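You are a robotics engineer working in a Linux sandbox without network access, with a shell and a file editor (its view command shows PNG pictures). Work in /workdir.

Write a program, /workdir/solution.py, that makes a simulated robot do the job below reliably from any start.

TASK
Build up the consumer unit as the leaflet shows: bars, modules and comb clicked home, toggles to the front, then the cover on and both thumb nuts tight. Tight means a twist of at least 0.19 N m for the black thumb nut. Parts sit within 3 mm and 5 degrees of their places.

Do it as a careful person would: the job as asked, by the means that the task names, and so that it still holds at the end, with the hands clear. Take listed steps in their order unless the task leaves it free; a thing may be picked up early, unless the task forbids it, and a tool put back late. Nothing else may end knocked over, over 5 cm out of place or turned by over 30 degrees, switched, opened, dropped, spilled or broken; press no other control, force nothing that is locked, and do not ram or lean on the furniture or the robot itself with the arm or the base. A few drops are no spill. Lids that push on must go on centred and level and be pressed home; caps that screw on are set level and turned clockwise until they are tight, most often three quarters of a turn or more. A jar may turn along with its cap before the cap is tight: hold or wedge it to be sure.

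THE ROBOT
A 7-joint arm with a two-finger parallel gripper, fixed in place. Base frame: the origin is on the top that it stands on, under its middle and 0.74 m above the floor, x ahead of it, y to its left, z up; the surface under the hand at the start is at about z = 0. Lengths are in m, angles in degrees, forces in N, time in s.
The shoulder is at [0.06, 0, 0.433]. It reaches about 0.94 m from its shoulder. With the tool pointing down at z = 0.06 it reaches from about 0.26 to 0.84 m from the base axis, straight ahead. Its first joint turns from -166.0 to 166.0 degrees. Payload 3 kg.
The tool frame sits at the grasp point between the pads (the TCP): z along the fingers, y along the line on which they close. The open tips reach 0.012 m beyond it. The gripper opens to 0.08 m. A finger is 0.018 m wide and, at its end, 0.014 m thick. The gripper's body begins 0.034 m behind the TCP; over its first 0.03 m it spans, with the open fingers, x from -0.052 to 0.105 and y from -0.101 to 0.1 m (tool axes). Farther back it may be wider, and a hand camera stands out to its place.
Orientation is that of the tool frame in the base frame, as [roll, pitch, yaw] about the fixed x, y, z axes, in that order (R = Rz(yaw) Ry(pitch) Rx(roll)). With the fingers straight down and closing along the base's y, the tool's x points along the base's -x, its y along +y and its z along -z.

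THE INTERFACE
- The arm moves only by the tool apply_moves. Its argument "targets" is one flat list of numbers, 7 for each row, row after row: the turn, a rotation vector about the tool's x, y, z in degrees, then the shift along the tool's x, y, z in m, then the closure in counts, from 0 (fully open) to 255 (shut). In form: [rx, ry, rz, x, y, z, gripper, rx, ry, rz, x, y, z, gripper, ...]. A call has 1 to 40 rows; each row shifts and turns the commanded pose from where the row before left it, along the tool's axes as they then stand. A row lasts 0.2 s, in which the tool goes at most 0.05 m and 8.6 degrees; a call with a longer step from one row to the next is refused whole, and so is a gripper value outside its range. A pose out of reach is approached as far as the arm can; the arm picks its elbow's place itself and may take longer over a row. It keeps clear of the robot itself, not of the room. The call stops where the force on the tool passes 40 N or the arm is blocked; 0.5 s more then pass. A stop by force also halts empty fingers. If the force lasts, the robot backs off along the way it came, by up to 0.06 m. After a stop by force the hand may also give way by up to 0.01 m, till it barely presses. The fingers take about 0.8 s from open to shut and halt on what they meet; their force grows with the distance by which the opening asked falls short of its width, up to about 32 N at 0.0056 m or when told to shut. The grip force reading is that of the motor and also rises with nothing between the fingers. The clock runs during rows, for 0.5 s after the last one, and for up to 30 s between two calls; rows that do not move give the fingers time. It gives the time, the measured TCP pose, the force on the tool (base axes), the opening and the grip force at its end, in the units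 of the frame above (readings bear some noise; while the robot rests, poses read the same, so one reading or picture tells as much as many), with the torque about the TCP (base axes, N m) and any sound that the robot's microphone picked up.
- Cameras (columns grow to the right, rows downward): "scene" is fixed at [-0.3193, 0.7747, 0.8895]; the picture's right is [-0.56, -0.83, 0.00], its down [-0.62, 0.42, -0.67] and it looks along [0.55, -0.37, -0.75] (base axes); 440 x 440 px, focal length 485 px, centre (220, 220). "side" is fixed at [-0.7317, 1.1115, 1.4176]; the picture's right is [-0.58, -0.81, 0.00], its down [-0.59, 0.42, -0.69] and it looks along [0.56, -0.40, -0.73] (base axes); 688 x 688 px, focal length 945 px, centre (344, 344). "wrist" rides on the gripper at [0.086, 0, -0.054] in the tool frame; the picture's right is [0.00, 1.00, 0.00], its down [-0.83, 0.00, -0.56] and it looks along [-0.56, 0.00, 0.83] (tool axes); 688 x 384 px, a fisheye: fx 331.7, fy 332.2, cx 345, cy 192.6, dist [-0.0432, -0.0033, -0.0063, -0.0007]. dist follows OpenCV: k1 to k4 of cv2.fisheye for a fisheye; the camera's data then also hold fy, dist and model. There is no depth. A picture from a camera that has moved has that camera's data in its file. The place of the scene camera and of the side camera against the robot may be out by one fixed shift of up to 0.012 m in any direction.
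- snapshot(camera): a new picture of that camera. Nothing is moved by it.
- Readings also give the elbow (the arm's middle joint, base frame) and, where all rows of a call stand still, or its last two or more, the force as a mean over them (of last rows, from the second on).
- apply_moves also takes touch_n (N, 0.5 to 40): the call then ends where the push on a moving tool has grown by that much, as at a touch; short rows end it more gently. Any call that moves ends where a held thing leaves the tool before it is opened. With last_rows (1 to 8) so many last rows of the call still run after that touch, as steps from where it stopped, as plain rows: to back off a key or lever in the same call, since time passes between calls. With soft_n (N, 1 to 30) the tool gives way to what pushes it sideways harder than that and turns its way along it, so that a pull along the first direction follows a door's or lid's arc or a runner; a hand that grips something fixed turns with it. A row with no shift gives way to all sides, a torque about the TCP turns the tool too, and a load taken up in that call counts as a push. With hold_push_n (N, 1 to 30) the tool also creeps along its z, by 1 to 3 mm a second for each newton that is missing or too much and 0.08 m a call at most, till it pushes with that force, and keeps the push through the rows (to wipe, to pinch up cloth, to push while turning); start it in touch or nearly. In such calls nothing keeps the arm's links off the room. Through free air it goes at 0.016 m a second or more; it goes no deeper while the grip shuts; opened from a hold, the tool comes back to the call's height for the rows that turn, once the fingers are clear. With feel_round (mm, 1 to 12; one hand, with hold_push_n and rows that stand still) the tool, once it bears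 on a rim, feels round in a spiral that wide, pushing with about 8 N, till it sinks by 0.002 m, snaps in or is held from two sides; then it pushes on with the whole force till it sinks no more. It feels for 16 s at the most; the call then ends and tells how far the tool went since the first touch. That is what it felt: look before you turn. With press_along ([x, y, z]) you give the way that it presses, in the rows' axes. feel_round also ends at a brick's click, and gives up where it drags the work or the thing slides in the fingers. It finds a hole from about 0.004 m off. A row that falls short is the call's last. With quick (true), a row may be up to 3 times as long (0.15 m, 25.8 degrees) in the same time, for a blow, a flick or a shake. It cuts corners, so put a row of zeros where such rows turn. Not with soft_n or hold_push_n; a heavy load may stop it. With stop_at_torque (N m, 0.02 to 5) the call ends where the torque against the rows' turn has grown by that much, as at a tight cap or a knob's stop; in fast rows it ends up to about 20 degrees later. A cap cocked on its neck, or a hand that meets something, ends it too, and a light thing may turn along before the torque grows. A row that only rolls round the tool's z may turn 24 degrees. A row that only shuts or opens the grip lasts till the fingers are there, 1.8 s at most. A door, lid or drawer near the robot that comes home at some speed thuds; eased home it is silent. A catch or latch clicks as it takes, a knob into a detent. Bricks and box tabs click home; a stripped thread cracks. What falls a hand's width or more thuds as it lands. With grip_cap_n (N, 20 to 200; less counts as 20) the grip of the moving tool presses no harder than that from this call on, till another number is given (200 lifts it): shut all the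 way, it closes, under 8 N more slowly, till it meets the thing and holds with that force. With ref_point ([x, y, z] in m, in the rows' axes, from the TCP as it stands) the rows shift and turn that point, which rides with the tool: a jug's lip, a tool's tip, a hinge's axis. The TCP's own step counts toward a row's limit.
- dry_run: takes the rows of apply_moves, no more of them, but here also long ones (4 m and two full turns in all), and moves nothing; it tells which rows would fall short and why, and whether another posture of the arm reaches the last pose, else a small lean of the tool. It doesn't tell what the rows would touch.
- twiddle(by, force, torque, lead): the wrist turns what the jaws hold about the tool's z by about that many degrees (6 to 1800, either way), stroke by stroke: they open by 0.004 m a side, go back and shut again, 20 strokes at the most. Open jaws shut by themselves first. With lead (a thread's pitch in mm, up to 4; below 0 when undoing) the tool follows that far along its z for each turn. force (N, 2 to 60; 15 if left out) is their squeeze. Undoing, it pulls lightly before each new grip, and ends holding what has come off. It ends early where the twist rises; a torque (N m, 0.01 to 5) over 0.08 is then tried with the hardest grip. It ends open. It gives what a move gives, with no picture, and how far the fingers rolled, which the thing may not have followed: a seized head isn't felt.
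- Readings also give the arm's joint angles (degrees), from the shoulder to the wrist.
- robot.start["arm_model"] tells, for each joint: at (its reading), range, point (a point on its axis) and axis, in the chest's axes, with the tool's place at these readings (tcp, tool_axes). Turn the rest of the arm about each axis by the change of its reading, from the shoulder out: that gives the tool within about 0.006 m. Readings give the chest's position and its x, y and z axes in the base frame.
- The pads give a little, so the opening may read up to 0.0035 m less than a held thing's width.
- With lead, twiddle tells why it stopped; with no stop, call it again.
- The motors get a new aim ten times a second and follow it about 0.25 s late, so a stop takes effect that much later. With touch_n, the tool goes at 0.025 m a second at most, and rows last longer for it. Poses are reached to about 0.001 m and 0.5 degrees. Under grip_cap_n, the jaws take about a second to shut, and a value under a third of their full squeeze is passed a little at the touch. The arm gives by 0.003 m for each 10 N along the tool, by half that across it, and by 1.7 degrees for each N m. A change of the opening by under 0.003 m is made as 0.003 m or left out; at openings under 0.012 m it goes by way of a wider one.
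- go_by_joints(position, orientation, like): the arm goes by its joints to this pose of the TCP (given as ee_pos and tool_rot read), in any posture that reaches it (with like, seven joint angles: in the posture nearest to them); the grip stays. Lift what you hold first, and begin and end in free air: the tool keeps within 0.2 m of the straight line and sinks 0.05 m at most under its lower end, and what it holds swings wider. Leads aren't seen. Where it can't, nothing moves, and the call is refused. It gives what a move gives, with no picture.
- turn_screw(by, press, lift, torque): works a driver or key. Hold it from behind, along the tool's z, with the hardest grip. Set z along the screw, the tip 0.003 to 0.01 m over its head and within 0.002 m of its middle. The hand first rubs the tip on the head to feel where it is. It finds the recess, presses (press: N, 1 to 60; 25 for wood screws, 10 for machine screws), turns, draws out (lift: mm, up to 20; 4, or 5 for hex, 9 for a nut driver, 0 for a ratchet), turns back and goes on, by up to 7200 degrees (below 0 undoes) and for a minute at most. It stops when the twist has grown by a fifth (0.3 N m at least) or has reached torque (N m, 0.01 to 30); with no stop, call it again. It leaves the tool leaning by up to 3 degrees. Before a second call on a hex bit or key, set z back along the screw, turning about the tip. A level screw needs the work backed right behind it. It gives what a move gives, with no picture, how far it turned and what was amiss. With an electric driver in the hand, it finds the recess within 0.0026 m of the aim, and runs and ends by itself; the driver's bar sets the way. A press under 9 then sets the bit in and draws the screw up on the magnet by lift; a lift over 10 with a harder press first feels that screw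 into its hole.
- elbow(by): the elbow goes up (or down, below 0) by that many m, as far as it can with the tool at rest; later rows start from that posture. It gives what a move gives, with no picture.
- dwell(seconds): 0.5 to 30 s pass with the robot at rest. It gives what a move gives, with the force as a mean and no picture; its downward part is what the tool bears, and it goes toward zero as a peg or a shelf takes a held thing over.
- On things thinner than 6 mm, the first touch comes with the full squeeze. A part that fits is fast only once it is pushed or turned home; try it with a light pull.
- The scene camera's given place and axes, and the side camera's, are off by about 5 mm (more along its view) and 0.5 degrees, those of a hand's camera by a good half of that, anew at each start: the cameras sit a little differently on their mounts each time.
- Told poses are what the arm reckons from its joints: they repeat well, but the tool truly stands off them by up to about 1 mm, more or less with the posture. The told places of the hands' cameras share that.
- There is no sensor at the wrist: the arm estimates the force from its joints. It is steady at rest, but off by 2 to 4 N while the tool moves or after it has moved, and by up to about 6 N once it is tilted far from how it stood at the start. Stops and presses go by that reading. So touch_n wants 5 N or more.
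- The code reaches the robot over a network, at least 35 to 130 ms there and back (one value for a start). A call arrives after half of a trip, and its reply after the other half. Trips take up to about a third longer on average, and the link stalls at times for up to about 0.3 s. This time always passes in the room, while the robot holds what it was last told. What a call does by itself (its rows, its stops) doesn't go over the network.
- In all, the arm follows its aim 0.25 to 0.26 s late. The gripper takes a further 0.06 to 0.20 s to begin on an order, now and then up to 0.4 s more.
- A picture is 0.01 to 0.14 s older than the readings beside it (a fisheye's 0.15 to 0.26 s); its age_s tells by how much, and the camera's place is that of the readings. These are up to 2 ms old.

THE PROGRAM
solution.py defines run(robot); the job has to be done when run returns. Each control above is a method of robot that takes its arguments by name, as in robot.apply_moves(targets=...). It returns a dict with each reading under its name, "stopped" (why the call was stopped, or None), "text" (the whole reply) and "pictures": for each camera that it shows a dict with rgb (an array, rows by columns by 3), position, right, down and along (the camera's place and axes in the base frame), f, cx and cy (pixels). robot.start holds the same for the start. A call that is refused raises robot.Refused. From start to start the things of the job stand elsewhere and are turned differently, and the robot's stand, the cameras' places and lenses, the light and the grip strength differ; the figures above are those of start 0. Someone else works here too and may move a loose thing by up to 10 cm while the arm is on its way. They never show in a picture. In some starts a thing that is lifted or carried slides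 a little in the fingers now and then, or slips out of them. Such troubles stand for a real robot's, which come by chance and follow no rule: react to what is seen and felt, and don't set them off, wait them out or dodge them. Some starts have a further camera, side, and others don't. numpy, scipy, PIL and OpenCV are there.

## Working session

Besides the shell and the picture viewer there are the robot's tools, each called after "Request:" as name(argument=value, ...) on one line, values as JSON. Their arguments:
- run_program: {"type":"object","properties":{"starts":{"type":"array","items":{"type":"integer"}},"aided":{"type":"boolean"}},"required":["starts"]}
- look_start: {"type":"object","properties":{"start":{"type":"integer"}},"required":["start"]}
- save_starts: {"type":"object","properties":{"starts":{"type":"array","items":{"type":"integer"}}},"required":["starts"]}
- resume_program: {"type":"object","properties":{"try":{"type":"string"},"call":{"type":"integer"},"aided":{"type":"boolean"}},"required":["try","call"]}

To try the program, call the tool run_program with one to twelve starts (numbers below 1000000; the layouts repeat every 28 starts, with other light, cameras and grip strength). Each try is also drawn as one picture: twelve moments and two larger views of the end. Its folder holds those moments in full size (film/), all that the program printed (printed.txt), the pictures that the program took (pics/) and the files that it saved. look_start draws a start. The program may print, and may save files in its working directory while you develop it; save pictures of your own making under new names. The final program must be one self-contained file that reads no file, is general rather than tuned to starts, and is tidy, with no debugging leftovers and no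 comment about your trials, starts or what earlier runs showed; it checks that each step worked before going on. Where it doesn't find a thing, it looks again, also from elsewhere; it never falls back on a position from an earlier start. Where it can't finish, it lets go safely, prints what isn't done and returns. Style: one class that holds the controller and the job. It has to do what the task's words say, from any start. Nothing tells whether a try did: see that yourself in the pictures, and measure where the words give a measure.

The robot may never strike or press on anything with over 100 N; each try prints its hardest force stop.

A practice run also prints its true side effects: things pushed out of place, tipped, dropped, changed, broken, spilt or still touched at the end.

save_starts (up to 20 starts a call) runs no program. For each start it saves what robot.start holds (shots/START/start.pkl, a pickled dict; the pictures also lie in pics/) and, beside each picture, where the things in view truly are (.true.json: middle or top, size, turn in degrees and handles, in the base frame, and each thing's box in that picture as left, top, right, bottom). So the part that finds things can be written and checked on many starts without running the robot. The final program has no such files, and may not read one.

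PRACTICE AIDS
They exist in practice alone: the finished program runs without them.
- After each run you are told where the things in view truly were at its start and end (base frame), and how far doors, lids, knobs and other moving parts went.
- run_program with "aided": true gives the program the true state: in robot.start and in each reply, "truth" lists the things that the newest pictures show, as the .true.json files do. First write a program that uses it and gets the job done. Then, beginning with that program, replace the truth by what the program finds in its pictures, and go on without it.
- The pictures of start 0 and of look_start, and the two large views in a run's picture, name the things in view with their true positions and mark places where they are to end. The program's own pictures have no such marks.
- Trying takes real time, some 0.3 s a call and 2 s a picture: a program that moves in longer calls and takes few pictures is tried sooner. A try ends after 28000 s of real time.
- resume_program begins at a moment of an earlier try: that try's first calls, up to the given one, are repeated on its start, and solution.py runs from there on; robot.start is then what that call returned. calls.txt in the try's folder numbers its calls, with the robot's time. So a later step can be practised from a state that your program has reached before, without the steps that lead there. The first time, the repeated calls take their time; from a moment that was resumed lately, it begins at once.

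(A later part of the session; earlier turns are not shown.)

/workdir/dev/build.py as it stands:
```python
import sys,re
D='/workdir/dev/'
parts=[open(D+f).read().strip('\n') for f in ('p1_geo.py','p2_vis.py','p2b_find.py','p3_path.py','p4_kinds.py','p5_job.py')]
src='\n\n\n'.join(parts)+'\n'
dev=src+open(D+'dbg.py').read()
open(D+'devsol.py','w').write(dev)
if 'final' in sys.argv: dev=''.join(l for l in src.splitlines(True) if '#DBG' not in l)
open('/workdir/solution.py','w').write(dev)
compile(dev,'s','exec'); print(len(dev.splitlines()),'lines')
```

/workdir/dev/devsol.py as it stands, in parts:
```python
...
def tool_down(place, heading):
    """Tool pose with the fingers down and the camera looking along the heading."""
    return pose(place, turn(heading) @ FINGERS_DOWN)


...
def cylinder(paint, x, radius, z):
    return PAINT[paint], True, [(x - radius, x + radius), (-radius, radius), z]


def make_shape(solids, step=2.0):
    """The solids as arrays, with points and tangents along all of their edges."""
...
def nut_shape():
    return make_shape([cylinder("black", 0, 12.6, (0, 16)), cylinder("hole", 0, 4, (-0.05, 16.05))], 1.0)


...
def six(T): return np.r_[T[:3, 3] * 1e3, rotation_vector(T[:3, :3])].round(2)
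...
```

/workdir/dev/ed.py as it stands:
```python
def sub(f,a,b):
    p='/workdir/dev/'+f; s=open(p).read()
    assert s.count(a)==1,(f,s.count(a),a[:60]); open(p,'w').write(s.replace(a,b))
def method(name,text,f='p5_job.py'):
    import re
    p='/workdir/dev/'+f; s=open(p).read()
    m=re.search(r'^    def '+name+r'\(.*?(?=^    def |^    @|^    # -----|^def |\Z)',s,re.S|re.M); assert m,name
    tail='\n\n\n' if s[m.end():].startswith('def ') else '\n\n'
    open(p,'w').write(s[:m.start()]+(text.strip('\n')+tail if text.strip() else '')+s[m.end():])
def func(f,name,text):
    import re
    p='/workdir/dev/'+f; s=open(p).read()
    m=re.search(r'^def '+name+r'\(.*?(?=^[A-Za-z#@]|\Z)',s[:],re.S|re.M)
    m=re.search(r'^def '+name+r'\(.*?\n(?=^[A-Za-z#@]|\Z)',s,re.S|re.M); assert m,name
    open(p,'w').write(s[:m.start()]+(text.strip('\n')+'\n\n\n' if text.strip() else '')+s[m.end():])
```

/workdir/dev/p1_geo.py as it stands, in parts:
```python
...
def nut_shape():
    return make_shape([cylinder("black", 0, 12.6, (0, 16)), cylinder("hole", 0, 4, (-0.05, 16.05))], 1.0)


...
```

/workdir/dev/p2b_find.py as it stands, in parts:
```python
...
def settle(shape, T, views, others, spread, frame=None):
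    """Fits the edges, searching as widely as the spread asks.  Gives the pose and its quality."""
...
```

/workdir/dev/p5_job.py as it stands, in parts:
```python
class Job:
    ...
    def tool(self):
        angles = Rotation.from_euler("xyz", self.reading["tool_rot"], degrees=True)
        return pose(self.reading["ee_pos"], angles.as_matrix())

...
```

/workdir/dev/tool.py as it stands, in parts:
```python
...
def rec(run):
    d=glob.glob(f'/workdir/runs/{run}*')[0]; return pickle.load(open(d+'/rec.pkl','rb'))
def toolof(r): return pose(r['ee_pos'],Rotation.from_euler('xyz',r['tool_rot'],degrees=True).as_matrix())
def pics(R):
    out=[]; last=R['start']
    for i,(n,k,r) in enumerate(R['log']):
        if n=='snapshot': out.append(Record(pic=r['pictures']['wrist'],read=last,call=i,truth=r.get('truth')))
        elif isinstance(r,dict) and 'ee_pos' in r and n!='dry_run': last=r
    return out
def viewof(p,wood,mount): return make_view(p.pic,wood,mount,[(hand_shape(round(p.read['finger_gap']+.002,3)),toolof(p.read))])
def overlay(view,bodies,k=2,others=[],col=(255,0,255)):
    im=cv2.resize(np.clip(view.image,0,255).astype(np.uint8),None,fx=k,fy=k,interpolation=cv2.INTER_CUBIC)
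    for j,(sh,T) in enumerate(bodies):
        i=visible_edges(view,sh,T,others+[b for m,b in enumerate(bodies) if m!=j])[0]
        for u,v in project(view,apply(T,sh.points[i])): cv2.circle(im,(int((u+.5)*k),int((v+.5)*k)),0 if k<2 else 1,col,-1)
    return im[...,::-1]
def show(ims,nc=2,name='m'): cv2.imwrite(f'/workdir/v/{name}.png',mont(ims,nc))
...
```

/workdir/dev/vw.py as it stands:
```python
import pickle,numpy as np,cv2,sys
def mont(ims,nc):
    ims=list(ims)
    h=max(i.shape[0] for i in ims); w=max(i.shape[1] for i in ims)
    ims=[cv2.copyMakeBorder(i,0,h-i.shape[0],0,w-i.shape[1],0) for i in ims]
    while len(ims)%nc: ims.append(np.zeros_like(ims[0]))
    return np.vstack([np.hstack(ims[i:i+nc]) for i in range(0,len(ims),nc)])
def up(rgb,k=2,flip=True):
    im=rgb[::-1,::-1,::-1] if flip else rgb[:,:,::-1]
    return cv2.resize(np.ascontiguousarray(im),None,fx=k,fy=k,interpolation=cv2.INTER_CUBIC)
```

```bash
cd /workdir; cut -c1-200 runs/017_start12/notes.txt | grep -v 'stopped in row' | awk '/== earth bar/{f=1} /== main iso/{f=0} /== blank/{f=1} f' | grep -v '^   call' | tr -s ' ' | head -150
```

```text
== earth bar (60, 60, 30.5) 0 129.3 [25.3, 37.2, -25.3, 130.9, 46.3, 20.9, -85.5]
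 plan earth bar 0.07 [ 0.34 11.69 0.02 21.59 0. 0. ] 0.03 seat
 [pic 23 ]
 search earth bar [(0.45, (396, 70, 0, 33)), (0.19, (348, 38, 0, 33)), (0.11, (402, 42, 0, 169))]
 plan earth bar 0.06 [ 0.34 11.72 0.02 21.34 0. 0. ] 0.03 seat
SETBACK the fingers closed to 0 mm on the earth bar
== earth bar (60, 60, 30.5) 1 143.7 [58.2, 10.4, -36.8, 163.0, 36.7, 10.4, -47.6]
 [pic 24 ]
 [pic 25 ]
 [pic 26 ]
 search earth bar [(0.29, (342, 24, 0, -147)), (0.15, (316, 8, 0, -147)), (0.13, (352, 7, 7, 32))]
 dry: would fall short: row 8 (row 8: joint 4 at its end (1 is at the shoulder); short by 0.056 m and 0.0 degrees; another posture of the arm reaches the last pose)
 plan earth bar 5.36 [ 0.28 4.92 0.02 28.21 2.36 -4.41] 0.03 (411, 158, 0, -134)
 [pic 27 ]
 search earth bar [(0.42, (342, 25, 0, -147)), (0.41, (342, 25, 0, 33)), (0.4, (319, 10, 0, -147))]
 plan earth bar 0.05 [ 0.28 5.07 0.02 28.18 -0. -0. ] 0.03 seat
 [pic 28 ]
 search earth bar [(0.41, (342, 25, 0, 33)), (0.4, (342, 25, 0, -147)), (0.21, (301, -2, 0, 33))]
 plan earth bar 0.04 [ 0.28 5.04 0.02 28.08 0. 0. ] 0.03 seat
 [pic 29 ]
 in hand [-0.38 0.18 0.47 -0.36 0.08 -0.16] 0.57
 unit [-0.08 -0.14 0. -0. -0. 0.08] 0.65
 [pic 30 ]
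 in hand [-0.3 -0.07 0.28 0.13 -0.35 -0.04] 0.55
 error [ 0. 0.1 0.14 -0.15 -0.27 0.17] 0.23 unit [ 0.12 -0.04 -0.07 -0.02 0. 0.05]
 lowered [-0.07 -0.26 1.74 -0.15 -0.27 0.17] [0.3, -0.6, 2.1] None
 heard snap
 pressed {'hold_push_n': 24} [-0.17 -0.04 0.44 -0.16 -0.17 0.07] [-2.9, 3.3, 21.5] snap
 [pic 31 ]
 seated [-0.71 0.13 0.59 -0.03 0.9 0.17] 0.54
== blank module (100, 0, 25) 0 441.7 [-11.7, 15.9, -3.8, 158.9, 11.9, 5.2, -72.9]
 plan blank module 0.12 [ 0.71 28.97 0.06 1.56 0. -0. ] 0.06 seat
 [pic 66 ]
 search blank module [(0.71, (677, 342, 0, -150)), (0.59, (677, 342, 0, 30))]
 plan blank module 0.11 [ 0.71 29. 0.06 1.15 0. -0. ] 0.06 seat
 [pic 67 ]
 in hand [-0.75 0.01 -0.33 0.07 0.43 0.13] 0.83
 unit [-0.29 0.25 -0. -0. -0. -0.03] 0.69
 [pic 68 ]
 in hand [ 0.23 0.02 -0.21 0.08 -0.06 -0.01] 0.9
 error [-0.71 -0.04 0.59 0.12 0.22 0.22] 0.87 unit [ 0.19 -0.17 -0.41 -0.17 -0.05 0.06]
 [pic 69 ]
 in hand [-0.06 0.25 -0.04 0.01 -0.02 -0.04] 0.9
 error [-0.74 -0.04 -0.46 0.12 0.18 0.22] 0.9 unit [ 0.08 0.1 -0.47 -0.16 -0.03 0.02]
 [pic 70 ]
 in hand [-0.08 -0.43 -0.01 -0.03 0.05 0.04] 0.89
 error [ 0.65 0.28 0.43 -0.08 -0.45 0.24] 0.83 unit [ 0.15 -0.15 -0.21 -0.19 -0.05 0.04]
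 [pic 71 ]
 in hand [ 0.05 0.2 0.34 0.01 0.08 -0.05] 0.9
 error [-0.77 -0.06 0.29 0.1 0.32 -0.31] 0.99 unit [ 0.08 -0.14 -0.2 -0.16 -0.03 0.04]
 [pic 72 ]
 in hand [ 0.09 0.27 -0.17 0.04 -0.06 0.03] 0.9
 error [ 0.57 -0.02 -0.09 -0.07 -0.45 -0.3 ] 0.78 unit [ 0.35 0.06 -0.28 -0.15 -0.03 0.05]
 lowered [-0.57 0.62 3.02 0.23 0.35 0.01] [2.3, -1.3, -1.6] None
 heard snap
 pressed {'hold_push_n': 24} [-0.56 0.69 -0.28 0.03 0.35 0.01] [-2.0, 0.9, 23.1] snap
 [pic 73 ]
 seated [-0.22 0.26 -0.12 0.08 0.12 -0.23] 0.9
== comb (20, -54, 30.5) 0 484.4 [-12.7, 14.7, -5.1, 160.1, 14.5, 5.8, -77.8]
 plan comb 5.7 [ 0.19 24.82 0.04 21.2 -3.62 9.32] 0.028 (349, 141, 0, -134)
 [pic 74 ]
 search comb [(0.5, (236, 81, 0, -134)), (0.41, (222, 67, 0, -134)), (0.29, (236, 81, 0, 46))]
 plan comb 5.69 [ 0.19 24.83 0.04 21.09 -3.6 9.33] 0.028 (349, 141, 0, -134)
 [pic 75 ]
 in hand [ 0.01 0.33 0.49 0.45 0.44 -0.14] 0.69
 plan comb 0.38 [ 0.32 26.05 0.04 -70.46 -0. 0. ] 0.046 seat
 [pic 76 ]
 search comb [(0.45, (349, 142, 0, -135)), (0.44, (349, 142, 0, -135)), (0.44, (349, 142, 0, 45))]
 plan comb 0.29 [ 0.32 26.1 0.04 -70.62 -0. -0. ] 0.046 seat
 [pic 77 ]
 in hand [-0.53 0.44 -0.04 0.78 0.07 0.08] 0.64
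 unit [-0.16 0.08 0. -0. -0. 0.12] 0.67
 [pic 78 ]
 in hand [ 0.24 -0.26 -0.19 -0.4 -0.08 -0.15] 0.69
 error [ 0.74 -0.46 -0.44 -0.22 -0.25 -0.25] 0.77 unit [ 0.04 0.05 -0.03 0.09 -0.06 -0.05]
 [pic 79 ]
 in hand [-0.18 0.16 -0.13 -0.07 0.02 0.04] 0.68
 error [0.08 0.76 0.51 0.13 0.08 0.29] 1.12 unit [ 0.05 0.1 -0.03 0.07 -0.06 -0.05]
 [pic 80 ]
 in hand [ 0.35 -0.16 0.25 0.06 -0.05 -0.06] 0.69
 error [-0.19 -1.11 -0.6 -0.21 -0.28 -0.26] 1.43 unit [ 0.08 0.05 0.24 0.07 -0.06 -0.05]
 [pic 81 ]
 in hand [-0.2 0.21 -0.22 -0.14 0.06 0.05] 0.68
 error [-0.28 0.55 0.25 -0.16 0.48 -0.23] 0.84 unit [ 0.05 0.15 0.08 0.08 -0.06 -0.03]
 [pic 82 ]
 in hand [ 0.04 -0.23 -0.12 0.09 -0.04 -0.03] 0.68
 error [0.03 0.74 0.11 0.14 0.05 0.25] 1.05 unit [ 0.01 -0.06 -0.12 0.07 -0.07 -0.04]
 lowered [-0.2 -0.05 0.61 0.14 0.05 0.25] [1.2, -0.9, 4.2] None
 heard snap
 pressed {'hold_push_n': 24} [ 0.22 0.16 -0.49 0.14 -0.05 0.15] [-4.7, -3.9, 24.9] snap
 [pic 83 ]
 seated [ 0.15 -0.14 -0.52 0.31 0.12 0.23] 0.62
== cover (0, 0, 30.5) 0 546.8 [-12.9, 18.3, 2.4, 160.0, -19.2, 2.0, 52.5]
 plan cover 0.03 [ 0.42 -70.65 0.06 35.34 0. 0. ] 0.027 seat
 [pic 84 ]
 search cover [(0.78, (233, -355, 0, -35)), (0.77, (233, -355, 0, -35)), (0.76, (233, -355, 0, 145))]
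 plan cover 0.02 [ 0.42 -70.6 0.06 35.18 0. -0. ] 0.027 seat
 [pic 85 ]
 in hand [-0.17 0.43 0.46 0.12 -0.04 0.12] 0.75
 unit [ 0.28 0.12 -0. -0. -0. -0.01] 0.52
 [pic 86 ]
 in hand [-0.54 0.06 -0.13 -0.07 -0.01 -0.02] 0.78
 error [-0.8 0.21 -0.28 0.06 0.31 -0.11] 0.96 unit [-0.09 -0.14 -0.09 0.01 0.06 0.09]
 [pic 87 ]
 in hand [-0.15 -0.2 -0.1 0. -0. -0.01] 0.78
 error [-0.54 -0.78 0.07 0.08 0.3 -0.15] 1.21 unit [-0.07 -0.06 -0.23 0.03 0.05 0.12]
 [pic 88 ]
 in hand [ 0.17 0.02 -0. -0.03 -0.02 0.05] 0.78
 error [ 0.07 0.08 -0.35 -0.16 -0.11 -0.08] 0.3 unit [-0.14 -0.24 -0.01 0.01 0.07 0.09]
 lowered [-0.5 -0.52 0.05 -0.06 -0.01 -0.08] [2.5, -1.3, 0.0] None
 lowered [ 0.33 -0.07 0.04 0.04 -0.01 0.02] [1.7, -0.9, -4.2] None
 [pic 89 ]
 seated [ 0.18 -0.02 0.4 0.1 0.06 0.06] 0.81
== thumb nut (-150, 0, 74.8) 0 582.9 [-44.1, 24.9, 25.7, 142.0, -35.6, 18.5, -32.2]
 plan thumb nut 0.09 [ 0.4 -43.74 0.01 73.73 -0. 0. ] 0.041 seat
 [pic 90 ]
 search thumb nut [(0.52, (351, -279, 0, -34))]
 plan thumb nut 0.07 [ 0.4 -43.8 0.01 69.3 0. 0. ] 0.041 seat
 [pic 91 ]
 in hand [ 5.91 10.21 -5.84 3.2 -1.7 0.01] 0.57
 unit [-0.46 -0.33 0. 0. 0. 0.07] 0.85
 [pic 92 ]
 in hand [ 0.82 1.3 -1.23 0.5 -0.14 -0.06] 0.59
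 error [ 0.74 1.28 -1.39 0.79 -0.19 -0.01] 1.29 unit [ 0.22 0.01 0.11 0.18 0.05 -0.1 ]
 [pic 93 ]
 in hand [ 0.17 0.76 -0.45 0.41 -0.05 0.12] 0.6
 error [ 0.97 1.47 -1.36 0.33 0.29 0.06] 1.48 unit [ 0.1 -0.01 0.06 0.21 0.07 -0.06]
 [pic 94 ]
 in hand [ 0.53 0.67 -0.22 0.14 -0.1 -0.09] 0.6
 error [ 0.56 0.23 -0.09 0.51 -0.34 0.03] 0.57 unit [-0.29 0.16 0.05 0.18 0.07 -0.07]
 [pic 95 ]
 in hand [-0.08 0.08 -0.29 0.17 -0.08 0.07] 0.61
 error [ 0.67 0.54 -0.7 0.19 0.08 0.11] 0.69 unit [ 0.17 -0.07 0.18 0.16 0.04 -0.11]
 [pic 96 ]
 in hand [-0. -0.19 -0.13 0.02 -0.11 -0.04] 0.6
 error [-0.32 0.35 0.38 0.21 0.02 0.01] 0.35 unit [-0.02 -0.05 -0.1 0.2 0.07 -0.04]
 lowered [-0.17 -0.09 1.98 0.21 0.02 0.01] [1.4, -2.2, 2.0] None
 twiddle the grip shut on nothing 360.0 [ -6.2 3.56 -12.66 0.49 0.4 0.1 ] 0.0
 twiddle the jaws are shut, and hold nothing 0.0 [ 0.62 -0.44 -12.09 -0.1 0.3 -0. ] 0.0
SETBACK the thumb nut does not get tight
== thumb nut (-150, 0, 74.8) 1 653.4 [-3.6, 23.4, 7.6, 133.1, -14.0, 27.8, -29.7]
 [pic 97 ]
 [pic 98 ]
 [pic 99 ]
 search thumb nut [(0.05, (721, -62, 0, 114)), (0.05, (720, -63, 0, 53)), (0.04, (704, -69, 0, -76))]
 [pic 100 ]
 [pic 101 ]
 [pic 102 ]
 [pic 103 ]
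 [pic 104 ]
```

```bash
cd /workdir; cat > /tmp/a.py <<'E'
exec(open('/workdir/dev/tool.py').read())
R=rec('017'); P=pics(R); st=R['states'][-1]
ims=[]
for i in (90,91,92,96):
    v=viewof(P[i],st['wood'],st['mount']); T=toolof(P[i].read)
    print(P[i].read['finger_gap'],[(t['centre']) for t in P[i].truth if 'nut' in t['name']],T[:3,3])
    im=overlay(v,[(nut_shape(),T@inv(tool_down([0,0,.014],0)))],3,col=(255,0,255))
    ims.append(im[300:1150,550:1500])
show(ims,2)
E
python3 /tmp/a.py
```

```text
0.0408 [[0.216, -0.117, 0.008], [0.351, -0.279, 0.008]] [ 0.35 -0.28  0.11]
0.0251 [[0.216, -0.117, 0.008], [0.573, 0.048, 0.162]] [0.57 0.05 0.17]
0.0251 [[0.216, -0.117, 0.008], [0.564, 0.041, 0.109]] [0.56 0.04 0.12]
0.0251 [[0.216, -0.117, 0.008], [0.561, 0.04, 0.112]] [0.56 0.04 0.12]
```

View /workdir/v/m.png

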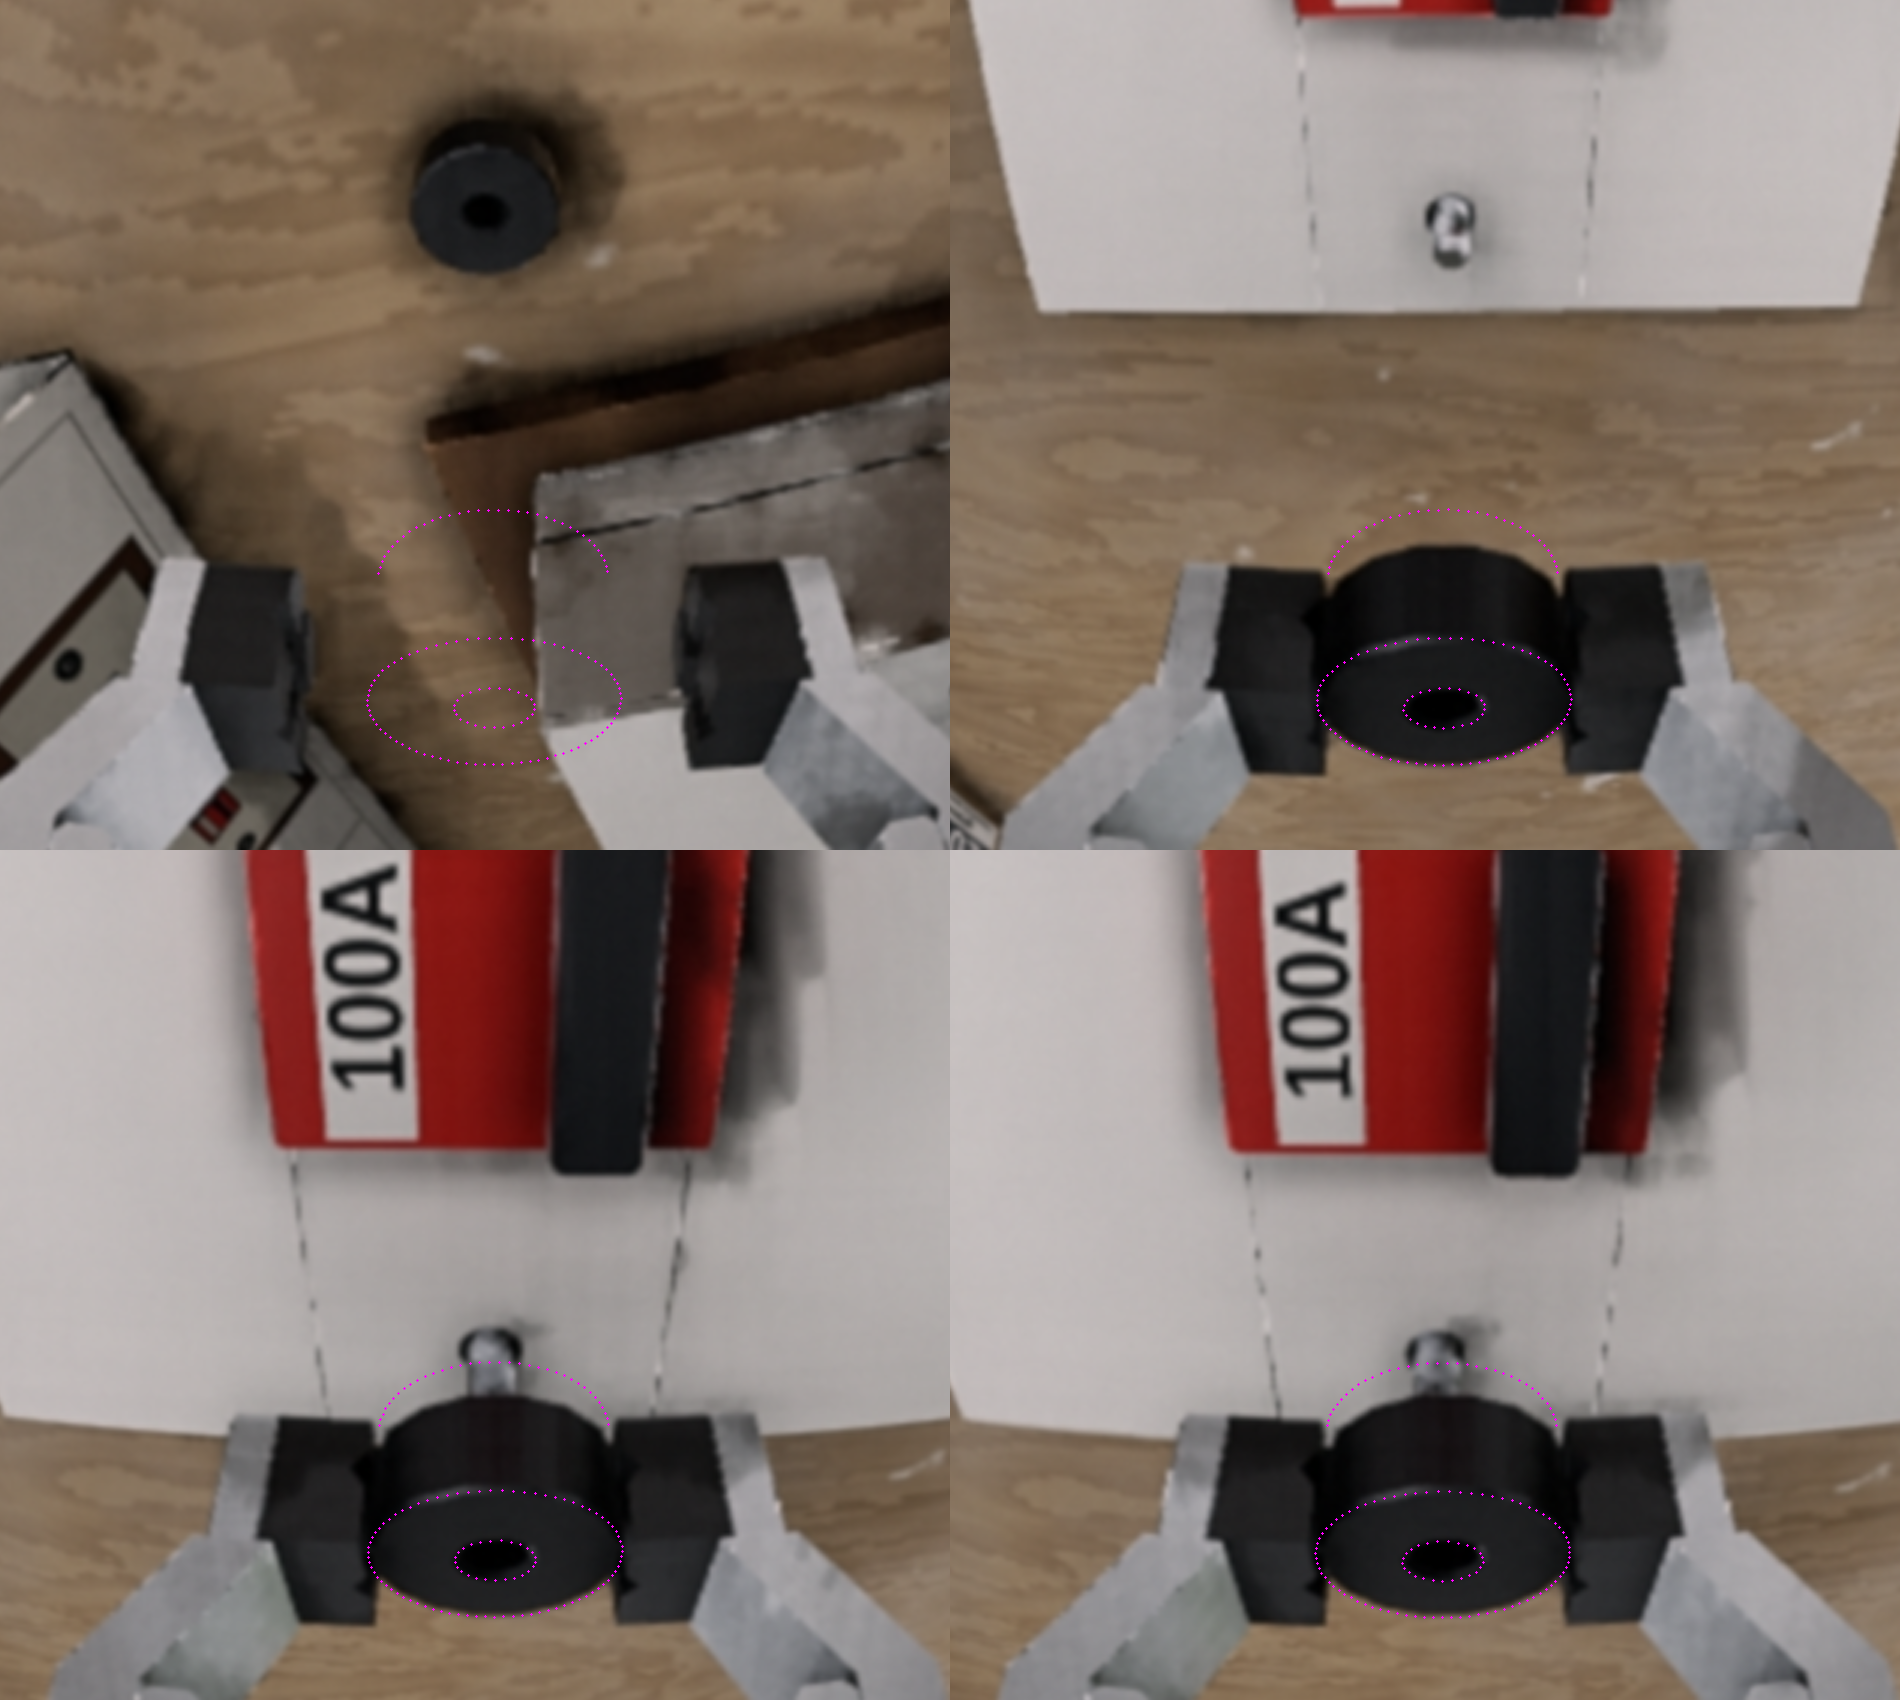

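```bash
cd /workdir; cat > /tmp/a.py <<'E'
exec(open('/workdir/dev/tool.py').read())
R=rec('017'); P=pics(R); st=R['states'][-1]
for i in (91,92,96):
    v=viewof(P[i],st['wood'],st['mount']); T=toolof(P[i].read); N=T@inv(tool_down([0,0,.014],0))
    for z0,r in ((3,12.6),(4,12.6),(5,12.6),(6,12.6),(4,12.8),(5,12.8),(4,13),(5,13)):
        sh=make_shape([cylinder("black",0,r,(z0,16)),cylinder("black",0,7,(0,z0)),cylinder("hole",0,4,(-.05,16.05))],1.)
        Q,q=settle(sh,N,[v],[],(4,.5,4,1,6,1),T); print(i,z0,r,six(inv(N)@Q),round(q,2))
E
python3 /tmp/a.py; grep -n "error\|seated\|lowered\|pressed\|==" runs/017_start12/notes.txt | cut -c1-150 | tr -s ' ' | sed -n 10,70p
```

```text
91 3 12.6 [ 4.11  0.12 -2.13  0.18 -0.05  0.03] 0.72
91 4 12.6 [ 1.37  0.09 -0.72  0.05  0.69  0.01] 0.73
91 5 12.6 [-0.4   0.05  0.18  0.05 -0.2  -0.  ] 0.71
91 6 12.6 [-2.26  0.03  1.16  0.02  0.03 -0.  ] 0.65
91 4 12.8 [ 2.26  0.08 -1.3   0.05  0.75  0.02] 0.73
91 5 12.8 [ 0.37  0.04 -0.34  0.06 -0.04 -0.  ] 0.71
91 4 13 [ 3.17  0.08 -1.89  0.05  0.73  0.02] 0.72
91 5 13 [ 1.26  0.02 -0.92  0.09  0.03 -0.  ] 0.7
92 3 12.6 [ 3.81  0.02 -2.23  0.13 -0.15  0.01] 0.72
92 4 12.6 [ 1.2   0.   -0.88  0.06  0.61  0.01] 0.74
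92 5 12.6 [-0.92 -0.03  0.22  0.15  0.31  0.01] 0.7
92 6 12.6 [-2.95 -0.09  1.29  0.11  0.39  0.03] 0.66
92 4 12.8 [ 2.05  0.01 -1.44  0.07  0.74  0.01] 0.73
92 5 12.8 [-0.06 -0.05 -0.34  0.19  0.27  0.  ] 0.7
92 4 13 [ 2.96  0.   -2.02  0.09  0.73  0.  ] 0.73
92 5 13 [ 0.73 -0.08 -0.87  0.21  0.38 -0.01] 0.7
96 3 12.6 [ 3.77  0.26 -2.3   0.18 -0.15  0.07] 0.73
96 4 12.6 [ 1.23  0.23 -1.    0.11  0.57  0.03] 0.75
96 5 12.6 [-0.87  0.21  0.1   0.26  0.22 -0.  ] 0.71
96 6 12.6 [-2.92  0.14  1.18  0.19  0.35 -0.02] 0.66
96 4 12.8 [ 2.09  0.23 -1.56  0.12  0.67  0.04] 0.74
96 5 12.8 [-0.04  0.18 -0.45  0.3   0.22  0.  ] 0.7
96 4 13 [ 3.    0.24 -2.14  0.15  0.68  0.05] 0.74
96 5 13 [ 0.75  0.17 -0.97  0.33  0.33  0.  ] 0.7
88: error [ 0. 0.1 0.14 -0.15 -0.27 0.17] 0.23 unit [ 0.12 -0.04 -0.07 -0.02 0. 0.05]
90: lowered [-0.07 -0.26 1.74 -0.15 -0.27 0.17] [0.3, -0.6, 2.1] None
92: pressed {'hold_push_n': 24} [-0.17 -0.04 0.44 -0.16 -0.17 0.07] [-2.9, 3.3, 21.5] snap
94: seated [-0.71 0.13 0.59 -0.03 0.9 0.17] 0.54
95:== main isolator (-90, 0, 25) 0 200.6 [51.6, 56.2, -57.3, 137.8, 86.4, 44.5, -120.2]
106: error [-0.35 0.15 0.33 -0.08 0.32 -0.04] 0.38 unit [ 0.42 0.1 -0.08 0.02 -0.05 -0.03]
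108: lowered [-0.79 0.05 5.03 -0.18 0.32 -0.04] [1.7, -0.7, 1.8] None
110: pressed {'hold_push_n': 24} [-0.76 0.01 -0.27 -0.08 0.42 0.06] [-4.5, -0.7, 21.8] snap
112: seated [-0.81 0.09 -0.75 0.09 -0.22 -0.33] 0.74
113:== trip module (-50, 0, 25) 0 227.6 [70.0, 52.0, -60.9, 134.4, 75.8, 45.2, -93.7]
125: error [-0.69 0.75 0.15 0.34 0.27 0.25] 0.87 unit [ 0.18 -0.23 -0.01 -0.02 -0.05 -0.06]
128: error [ 0.04 0.27 0.85 -0.08 -0.1 0.15] 0.32 unit [-0.08 -0.02 -0.12 -0.01 -0.04 0.01]
130: lowered [-0.04 -0.19 5.15 -0.18 -0.1 0.16] [1.0, -0.3, 0.2] None
132: pressed {'hold_push_n': 24} [-0.82 -0.11 -0.35 -0.18 -0.1 0.16] [-5.8, 1.7, 22.3] snap
134: seated [-0.71 0.13 -0.38 0.01 -0.04 0.27] 0.84
135:== blue breaker (-20, 0, 25) 0 264.2 [-6.3, 20.8, 2.7, 146.6, -2.7, 12.1, -47.6]
146: error [-0.21 0.12 0.44 0.26 -0.07 -0.14] 0.31 unit [-0.15 0.45 -0.17 0.01 -0.04 0.09]
148: lowered [-0.29 0.62 3.84 0.26 -0.07 0.06] [3.6, -0.3, -1.0] None
150: pressed {'hold_push_n': 24} [-0.25 1.04 -0.36 0.26 0.03 0.06] [-1.7, 0.3, 20.5] snap
152: seated [-0.13 0.62 -0.18 0.14 -0.1 0.07] 0.72
153:== blue breaker (0, 0, 25) 0 292.7 [-4.2, 19.4, -1.6, 149.9, 0.6, 10.5, -51.8]
164: error [-0.44 0.19 0.79 0.01 0.6 0.01] 0.46 unit [-0.19 -0.23 0.01 -0.04 -0.06 0.12]
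166: lowered [-0.52 0.97 4.79 0.01 0.6 0.01] [-0.5, -0.3, 1.9] None
168: pressed {'hold_push_n': 24} [-0.63 0.94 -0.41 0.11 0.7 0.02] [-5.5, -0.2, 24.8] snap
170: seated [-0.17 0.35 -0.09 -0.22 -0.11 -0.02] 0.77
171:== yellow breaker (20, 0, 25) 0 319.9 [-6.7, 18.9, -1.2, 152.0, 1.0, 9.1, -54.4]
182: error [-0.03 -0.09 0.55 -0.02 0.03 0.05] 0.09 unit [ 0.31 -0.27 -0.14 -0.08 -0.05 0.08]
184: lowered [-0.32 0.68 4.25 -0.12 0.03 -0.05] [0.2, -0.6, 1.2] None
186: pressed {'hold_push_n': 24} [-0.39 0.75 0.05 -0.12 0.03 -0.05] [-4.5, -0.7, 23.2] snap
188: seated [-0.08 0.4 -0.06 -0.03 0.03 0.02] 0.73
189:== green breaker (40, 0, 25) 0 347.6 [-8.3, 18.0, -1.5, 154.0, 2.6, 7.7, -57.9]
200: error [-0.22 0.14 -0.03 0.59 0.26 -0.07] 0.28 unit [ 0.14 -0.01 -0.24 -0.14 -0.02 0.01]
202: lowered [-0.83 0.59 4.57 0.59 0.16 0.23] [1.1, -1.6, 2.5] None
204: pressed {'hold_push_n': 24} [-0.76 0.5 -0.23 0.49 0.36 0.23] [-0.1, -0.5, 20.6] snap
206: seated [-0.16 0.5 -0.2 0.24 -0.51 -0.38] 0.77
207:== yellow breaker (60, 0, 25) 0 378.2 [-8.9, 16.9, -2.7, 156.0, 5.4, 6.7, -62.5]
218: error [-1.14 0.71 -0.04 0.14 0.42 0.23] 1.31 unit [ 0.32 -0.14 -0.41 -0.17 -0.05 0.03]
221: error [-0.16 0.02 -0.19 0.47 -0.04 0.29] 0.37 unit [ 0.39 -0.14 -0.16 -0.14 -0. 0.01]
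223: lowered [ 0.27 0.89 4.51 0.47 -0.04 0.19] [1.6, -0.6, 0.4] None
225: pressed {'hold_push_n': 24} [ 0.09 0.77 0.21 0.47 -0.14 0.19] [-5.7, 1.4, 23.4] snap
227: seated [-0.29 0.4 -0.14 0.1 0.21 -0.27] 0.7
228:== green breaker (80, 0, 25) 0 410.2 [-9.0, 16.4, -3.9, 157.6, 11.3, 5.8, -69.4]
239: error [-0.26 0.67 0.54 0.47 -0.09 -0.04] 0.68 unit [-0.32 0.2 -0.2 -0.12 -0.02 -0.04]
241: lowered [-0.05 0.72 4.24 0.57 -0.09 0.36] [1.1, -1.7, 0.9] None
243: pressed {'hold_push_n': 24} [ 0.02 1.02 -0.26 0.37 -0.09 0.26] [-5.1, 2.0, 24.6] snap
245: seated [-0.3 0.36 -0.31 -0.05 0.2 -0.12] 0.74
246:== blank module (100, 0, 25) 0 441.7 [-11.7, 15.9, -3.8, 158.9, 11.9, 5.2, -72.9]
257: error [-0.71 -0.04 0.59 0.12 0.22 0.22] 0.87 unit [ 0.19 -0.17 -0.41 -0.17 -0.05 0.06]
260: error [-0.74 -0.04 -0.46 0.12 0.18 0.22] 0.9 unit [ 0.08 0.1 -0.47 -0.16 -0.03 0.02]
263: error [ 0.65 0.28 0.43 -0.08 -0.45 0.24] 0.83 unit [ 0.15 -0.15 -0.21 -0.19 -0.05 0.04]
266: error [-0.77 -0.06 0.29 0.1 0.32 -0.31] 0.99 unit [ 0.08 -0.14 -0.2 -0.16 -0.03 0.04]
269: error [ 0.57 -0.02 -0.09 -0.07 -0.45 -0.3 ] 0.78 unit [ 0.35 0.06 -0.28 -0.15 -0.03 0.05]
271: lowered [-0.57 0.62 3.02 0.23 0.35 0.01] [2.3, -1.3, -1.6] None
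273: pressed {'hold_push_n': 24} [-0.56 0.69 -0.28 0.03 0.35 0.01] [-2.0, 0.9, 23.1] snap
275: seated [-0.22 0.26 -0.12 0.08 0.12 -0.23] 0.9
276:== comb (20, -54, 30.5) 0 484.4 [-12.7, 14.7, -5.1, 160.1, 14.5, 5.8, -77.8]
294: error [ 0.74 -0.46 -0.44 -0.22 -0.25 -0.25] 0.77 unit [ 0.04 0.05 -0.03 0.09 -0.06 -0.05]
297: error [0.08 0.76 0.51 0.13 0.08 0.29] 1.12 unit [ 0.05 0.1 -0.03 0.07 -0.06 -0.05]
300: error [-0.19 -1.11 -0.6 -0.21 -0.28 -0.26] 1.43 unit [ 0.08 0.05 0.24 0.07 -0.06 -0.05]
303: error [-0.28 0.55 0.25 -0.16 0.48 -0.23] 0.84 unit [ 0.05 0.15 0.08 0.08 -0.06 -0.03]
306: error [0.03 0.74 0.11 0.14 0.05 0.25] 1.05 unit [ 0.01 -0.06 -0.12 0.07 -0.07 -0.04]
```

```bash
cd /workdir; cat > /tmp/p.py <<'E'
exec(open('/workdir/dev/ed.py').read())
sub('p1_geo.py','make_shape([cylinder("black", 0, 12.6, (0, 16)), cylinder("hole", 0, 4, (-0.05, 16.05))], 1.0)','make_shape([cylinder("black", 0, 12.7, (4.9, 16)), cylinder("black", 0, 7, (0, 4.9)),\n                       cylinder("hole", 0, 4, (15, 16.05))], 1.0)')
E
python3 /tmp/p.py; python3 dev/build.py; grep -v '\[pic' runs/017_start12/notes.txt | tail -32 | cut -c1-250
```

```text
1315 lines
   error [ 0.56  0.23 -0.09  0.51 -0.34  0.03] 0.57 unit [-0.29  0.16  0.05  0.18  0.07 -0.07]
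   in hand [-0.08  0.08 -0.29  0.17 -0.08  0.07] 0.61
   error [ 0.67  0.54 -0.7   0.19  0.08  0.11] 0.69 unit [ 0.17 -0.07  0.18  0.16  0.04 -0.11]
   in hand [-0.   -0.19 -0.13  0.02 -0.11 -0.04] 0.6
   error [-0.32  0.35  0.38  0.21  0.02  0.01] 0.35 unit [-0.02 -0.05 -0.1   0.2   0.07 -0.04]
   stopped: stopped in row 11: the force on the tool changed by as much as was ask [1.4, -2.2, 2.0]
   lowered [-0.17 -0.09  1.98  0.21  0.02  0.01] [1.4, -2.2, 2.0] None
   twiddle the grip shut on nothing 360.0 [ -6.2    3.56 -12.66   0.49   0.4    0.1 ] 0.0
   twiddle the jaws are shut, and hold nothing 0.0 [  0.62  -0.44 -12.09  -0.1    0.3   -0.  ] 0.0
SETBACK the thumb nut does not get tight
== thumb nut (-150, 0, 74.8) 1 653.4 [-3.6, 23.4, 7.6, 133.1, -14.0, 27.8, -29.7]
   call 363 cpu 93
  search thumb nut [(0.05, (721, -62, 0, 114)), (0.05, (720, -63, 0, 53)), (0.04, (704, -69, 0, -76))]
  search thumb nut [(0.22, (921, -194, 0, 45))]
SETBACK the hand cannot get at the thumb nut
== thumb nut (-150, 0, 74.8) 2 714.8 [63.5, -7.8, -8.5, 139.0, -1.6, 48.8, -88.6]
   call 396 cpu 96
  search thumb nut [(0.12, (980, -254, 0, -45)), (0.1, (943, -224, 0, 37)), (0.06, (957, -248, 0, 27))]
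  search thumb nut [(0.2, (919, -198, 0, 27)), (0.19, (919, -199, 0, 73)), (0.19, (918, -198, 0, 41))]
SETBACK the hand cannot get at the thumb nut
== thumb nut (-150, 0, 74.8) 3 784.3 [126.7, -23.2, -69.8, 137.8, -27.3, 53.8, -69.7]
   call 430 cpu 99
straightened [53.7, -18.4, 1.3, 146.6, 0.5, 51.7, -90.2]
  search thumb nut [(0.14, (943, -225, 0, 49)), (0.13, (944, -227, 0, -47)), (0.1, (986, -357, 0, -129))]
  search thumb nut [(0.21, (917, -199, 0, 27)), (0.2, (922, -194, 0, 10)), (0.13, (698, -475, 0, -6))]
SETBACK the hand cannot get at the thumb nut
== thumb nut (-150, 0, 74.8) 4 857.8 [68.5, -8.1, -13.4, 139.1, -2.6, 48.9, -88.1]
   call 466 cpu 102
  search thumb nut [(0.14, (952, -350, 0, -63)), (0.14, (954, -350, 0, 116)), (0.14, (946, -223, 0, 10))]
  search thumb nut [(0.21, (922, -194, 0, 19)), (0.14, (699, -473, 0, -3))]
SETBACK the hand cannot get at the thumb nut
STOPPED the thumb nut could not be fitted
```

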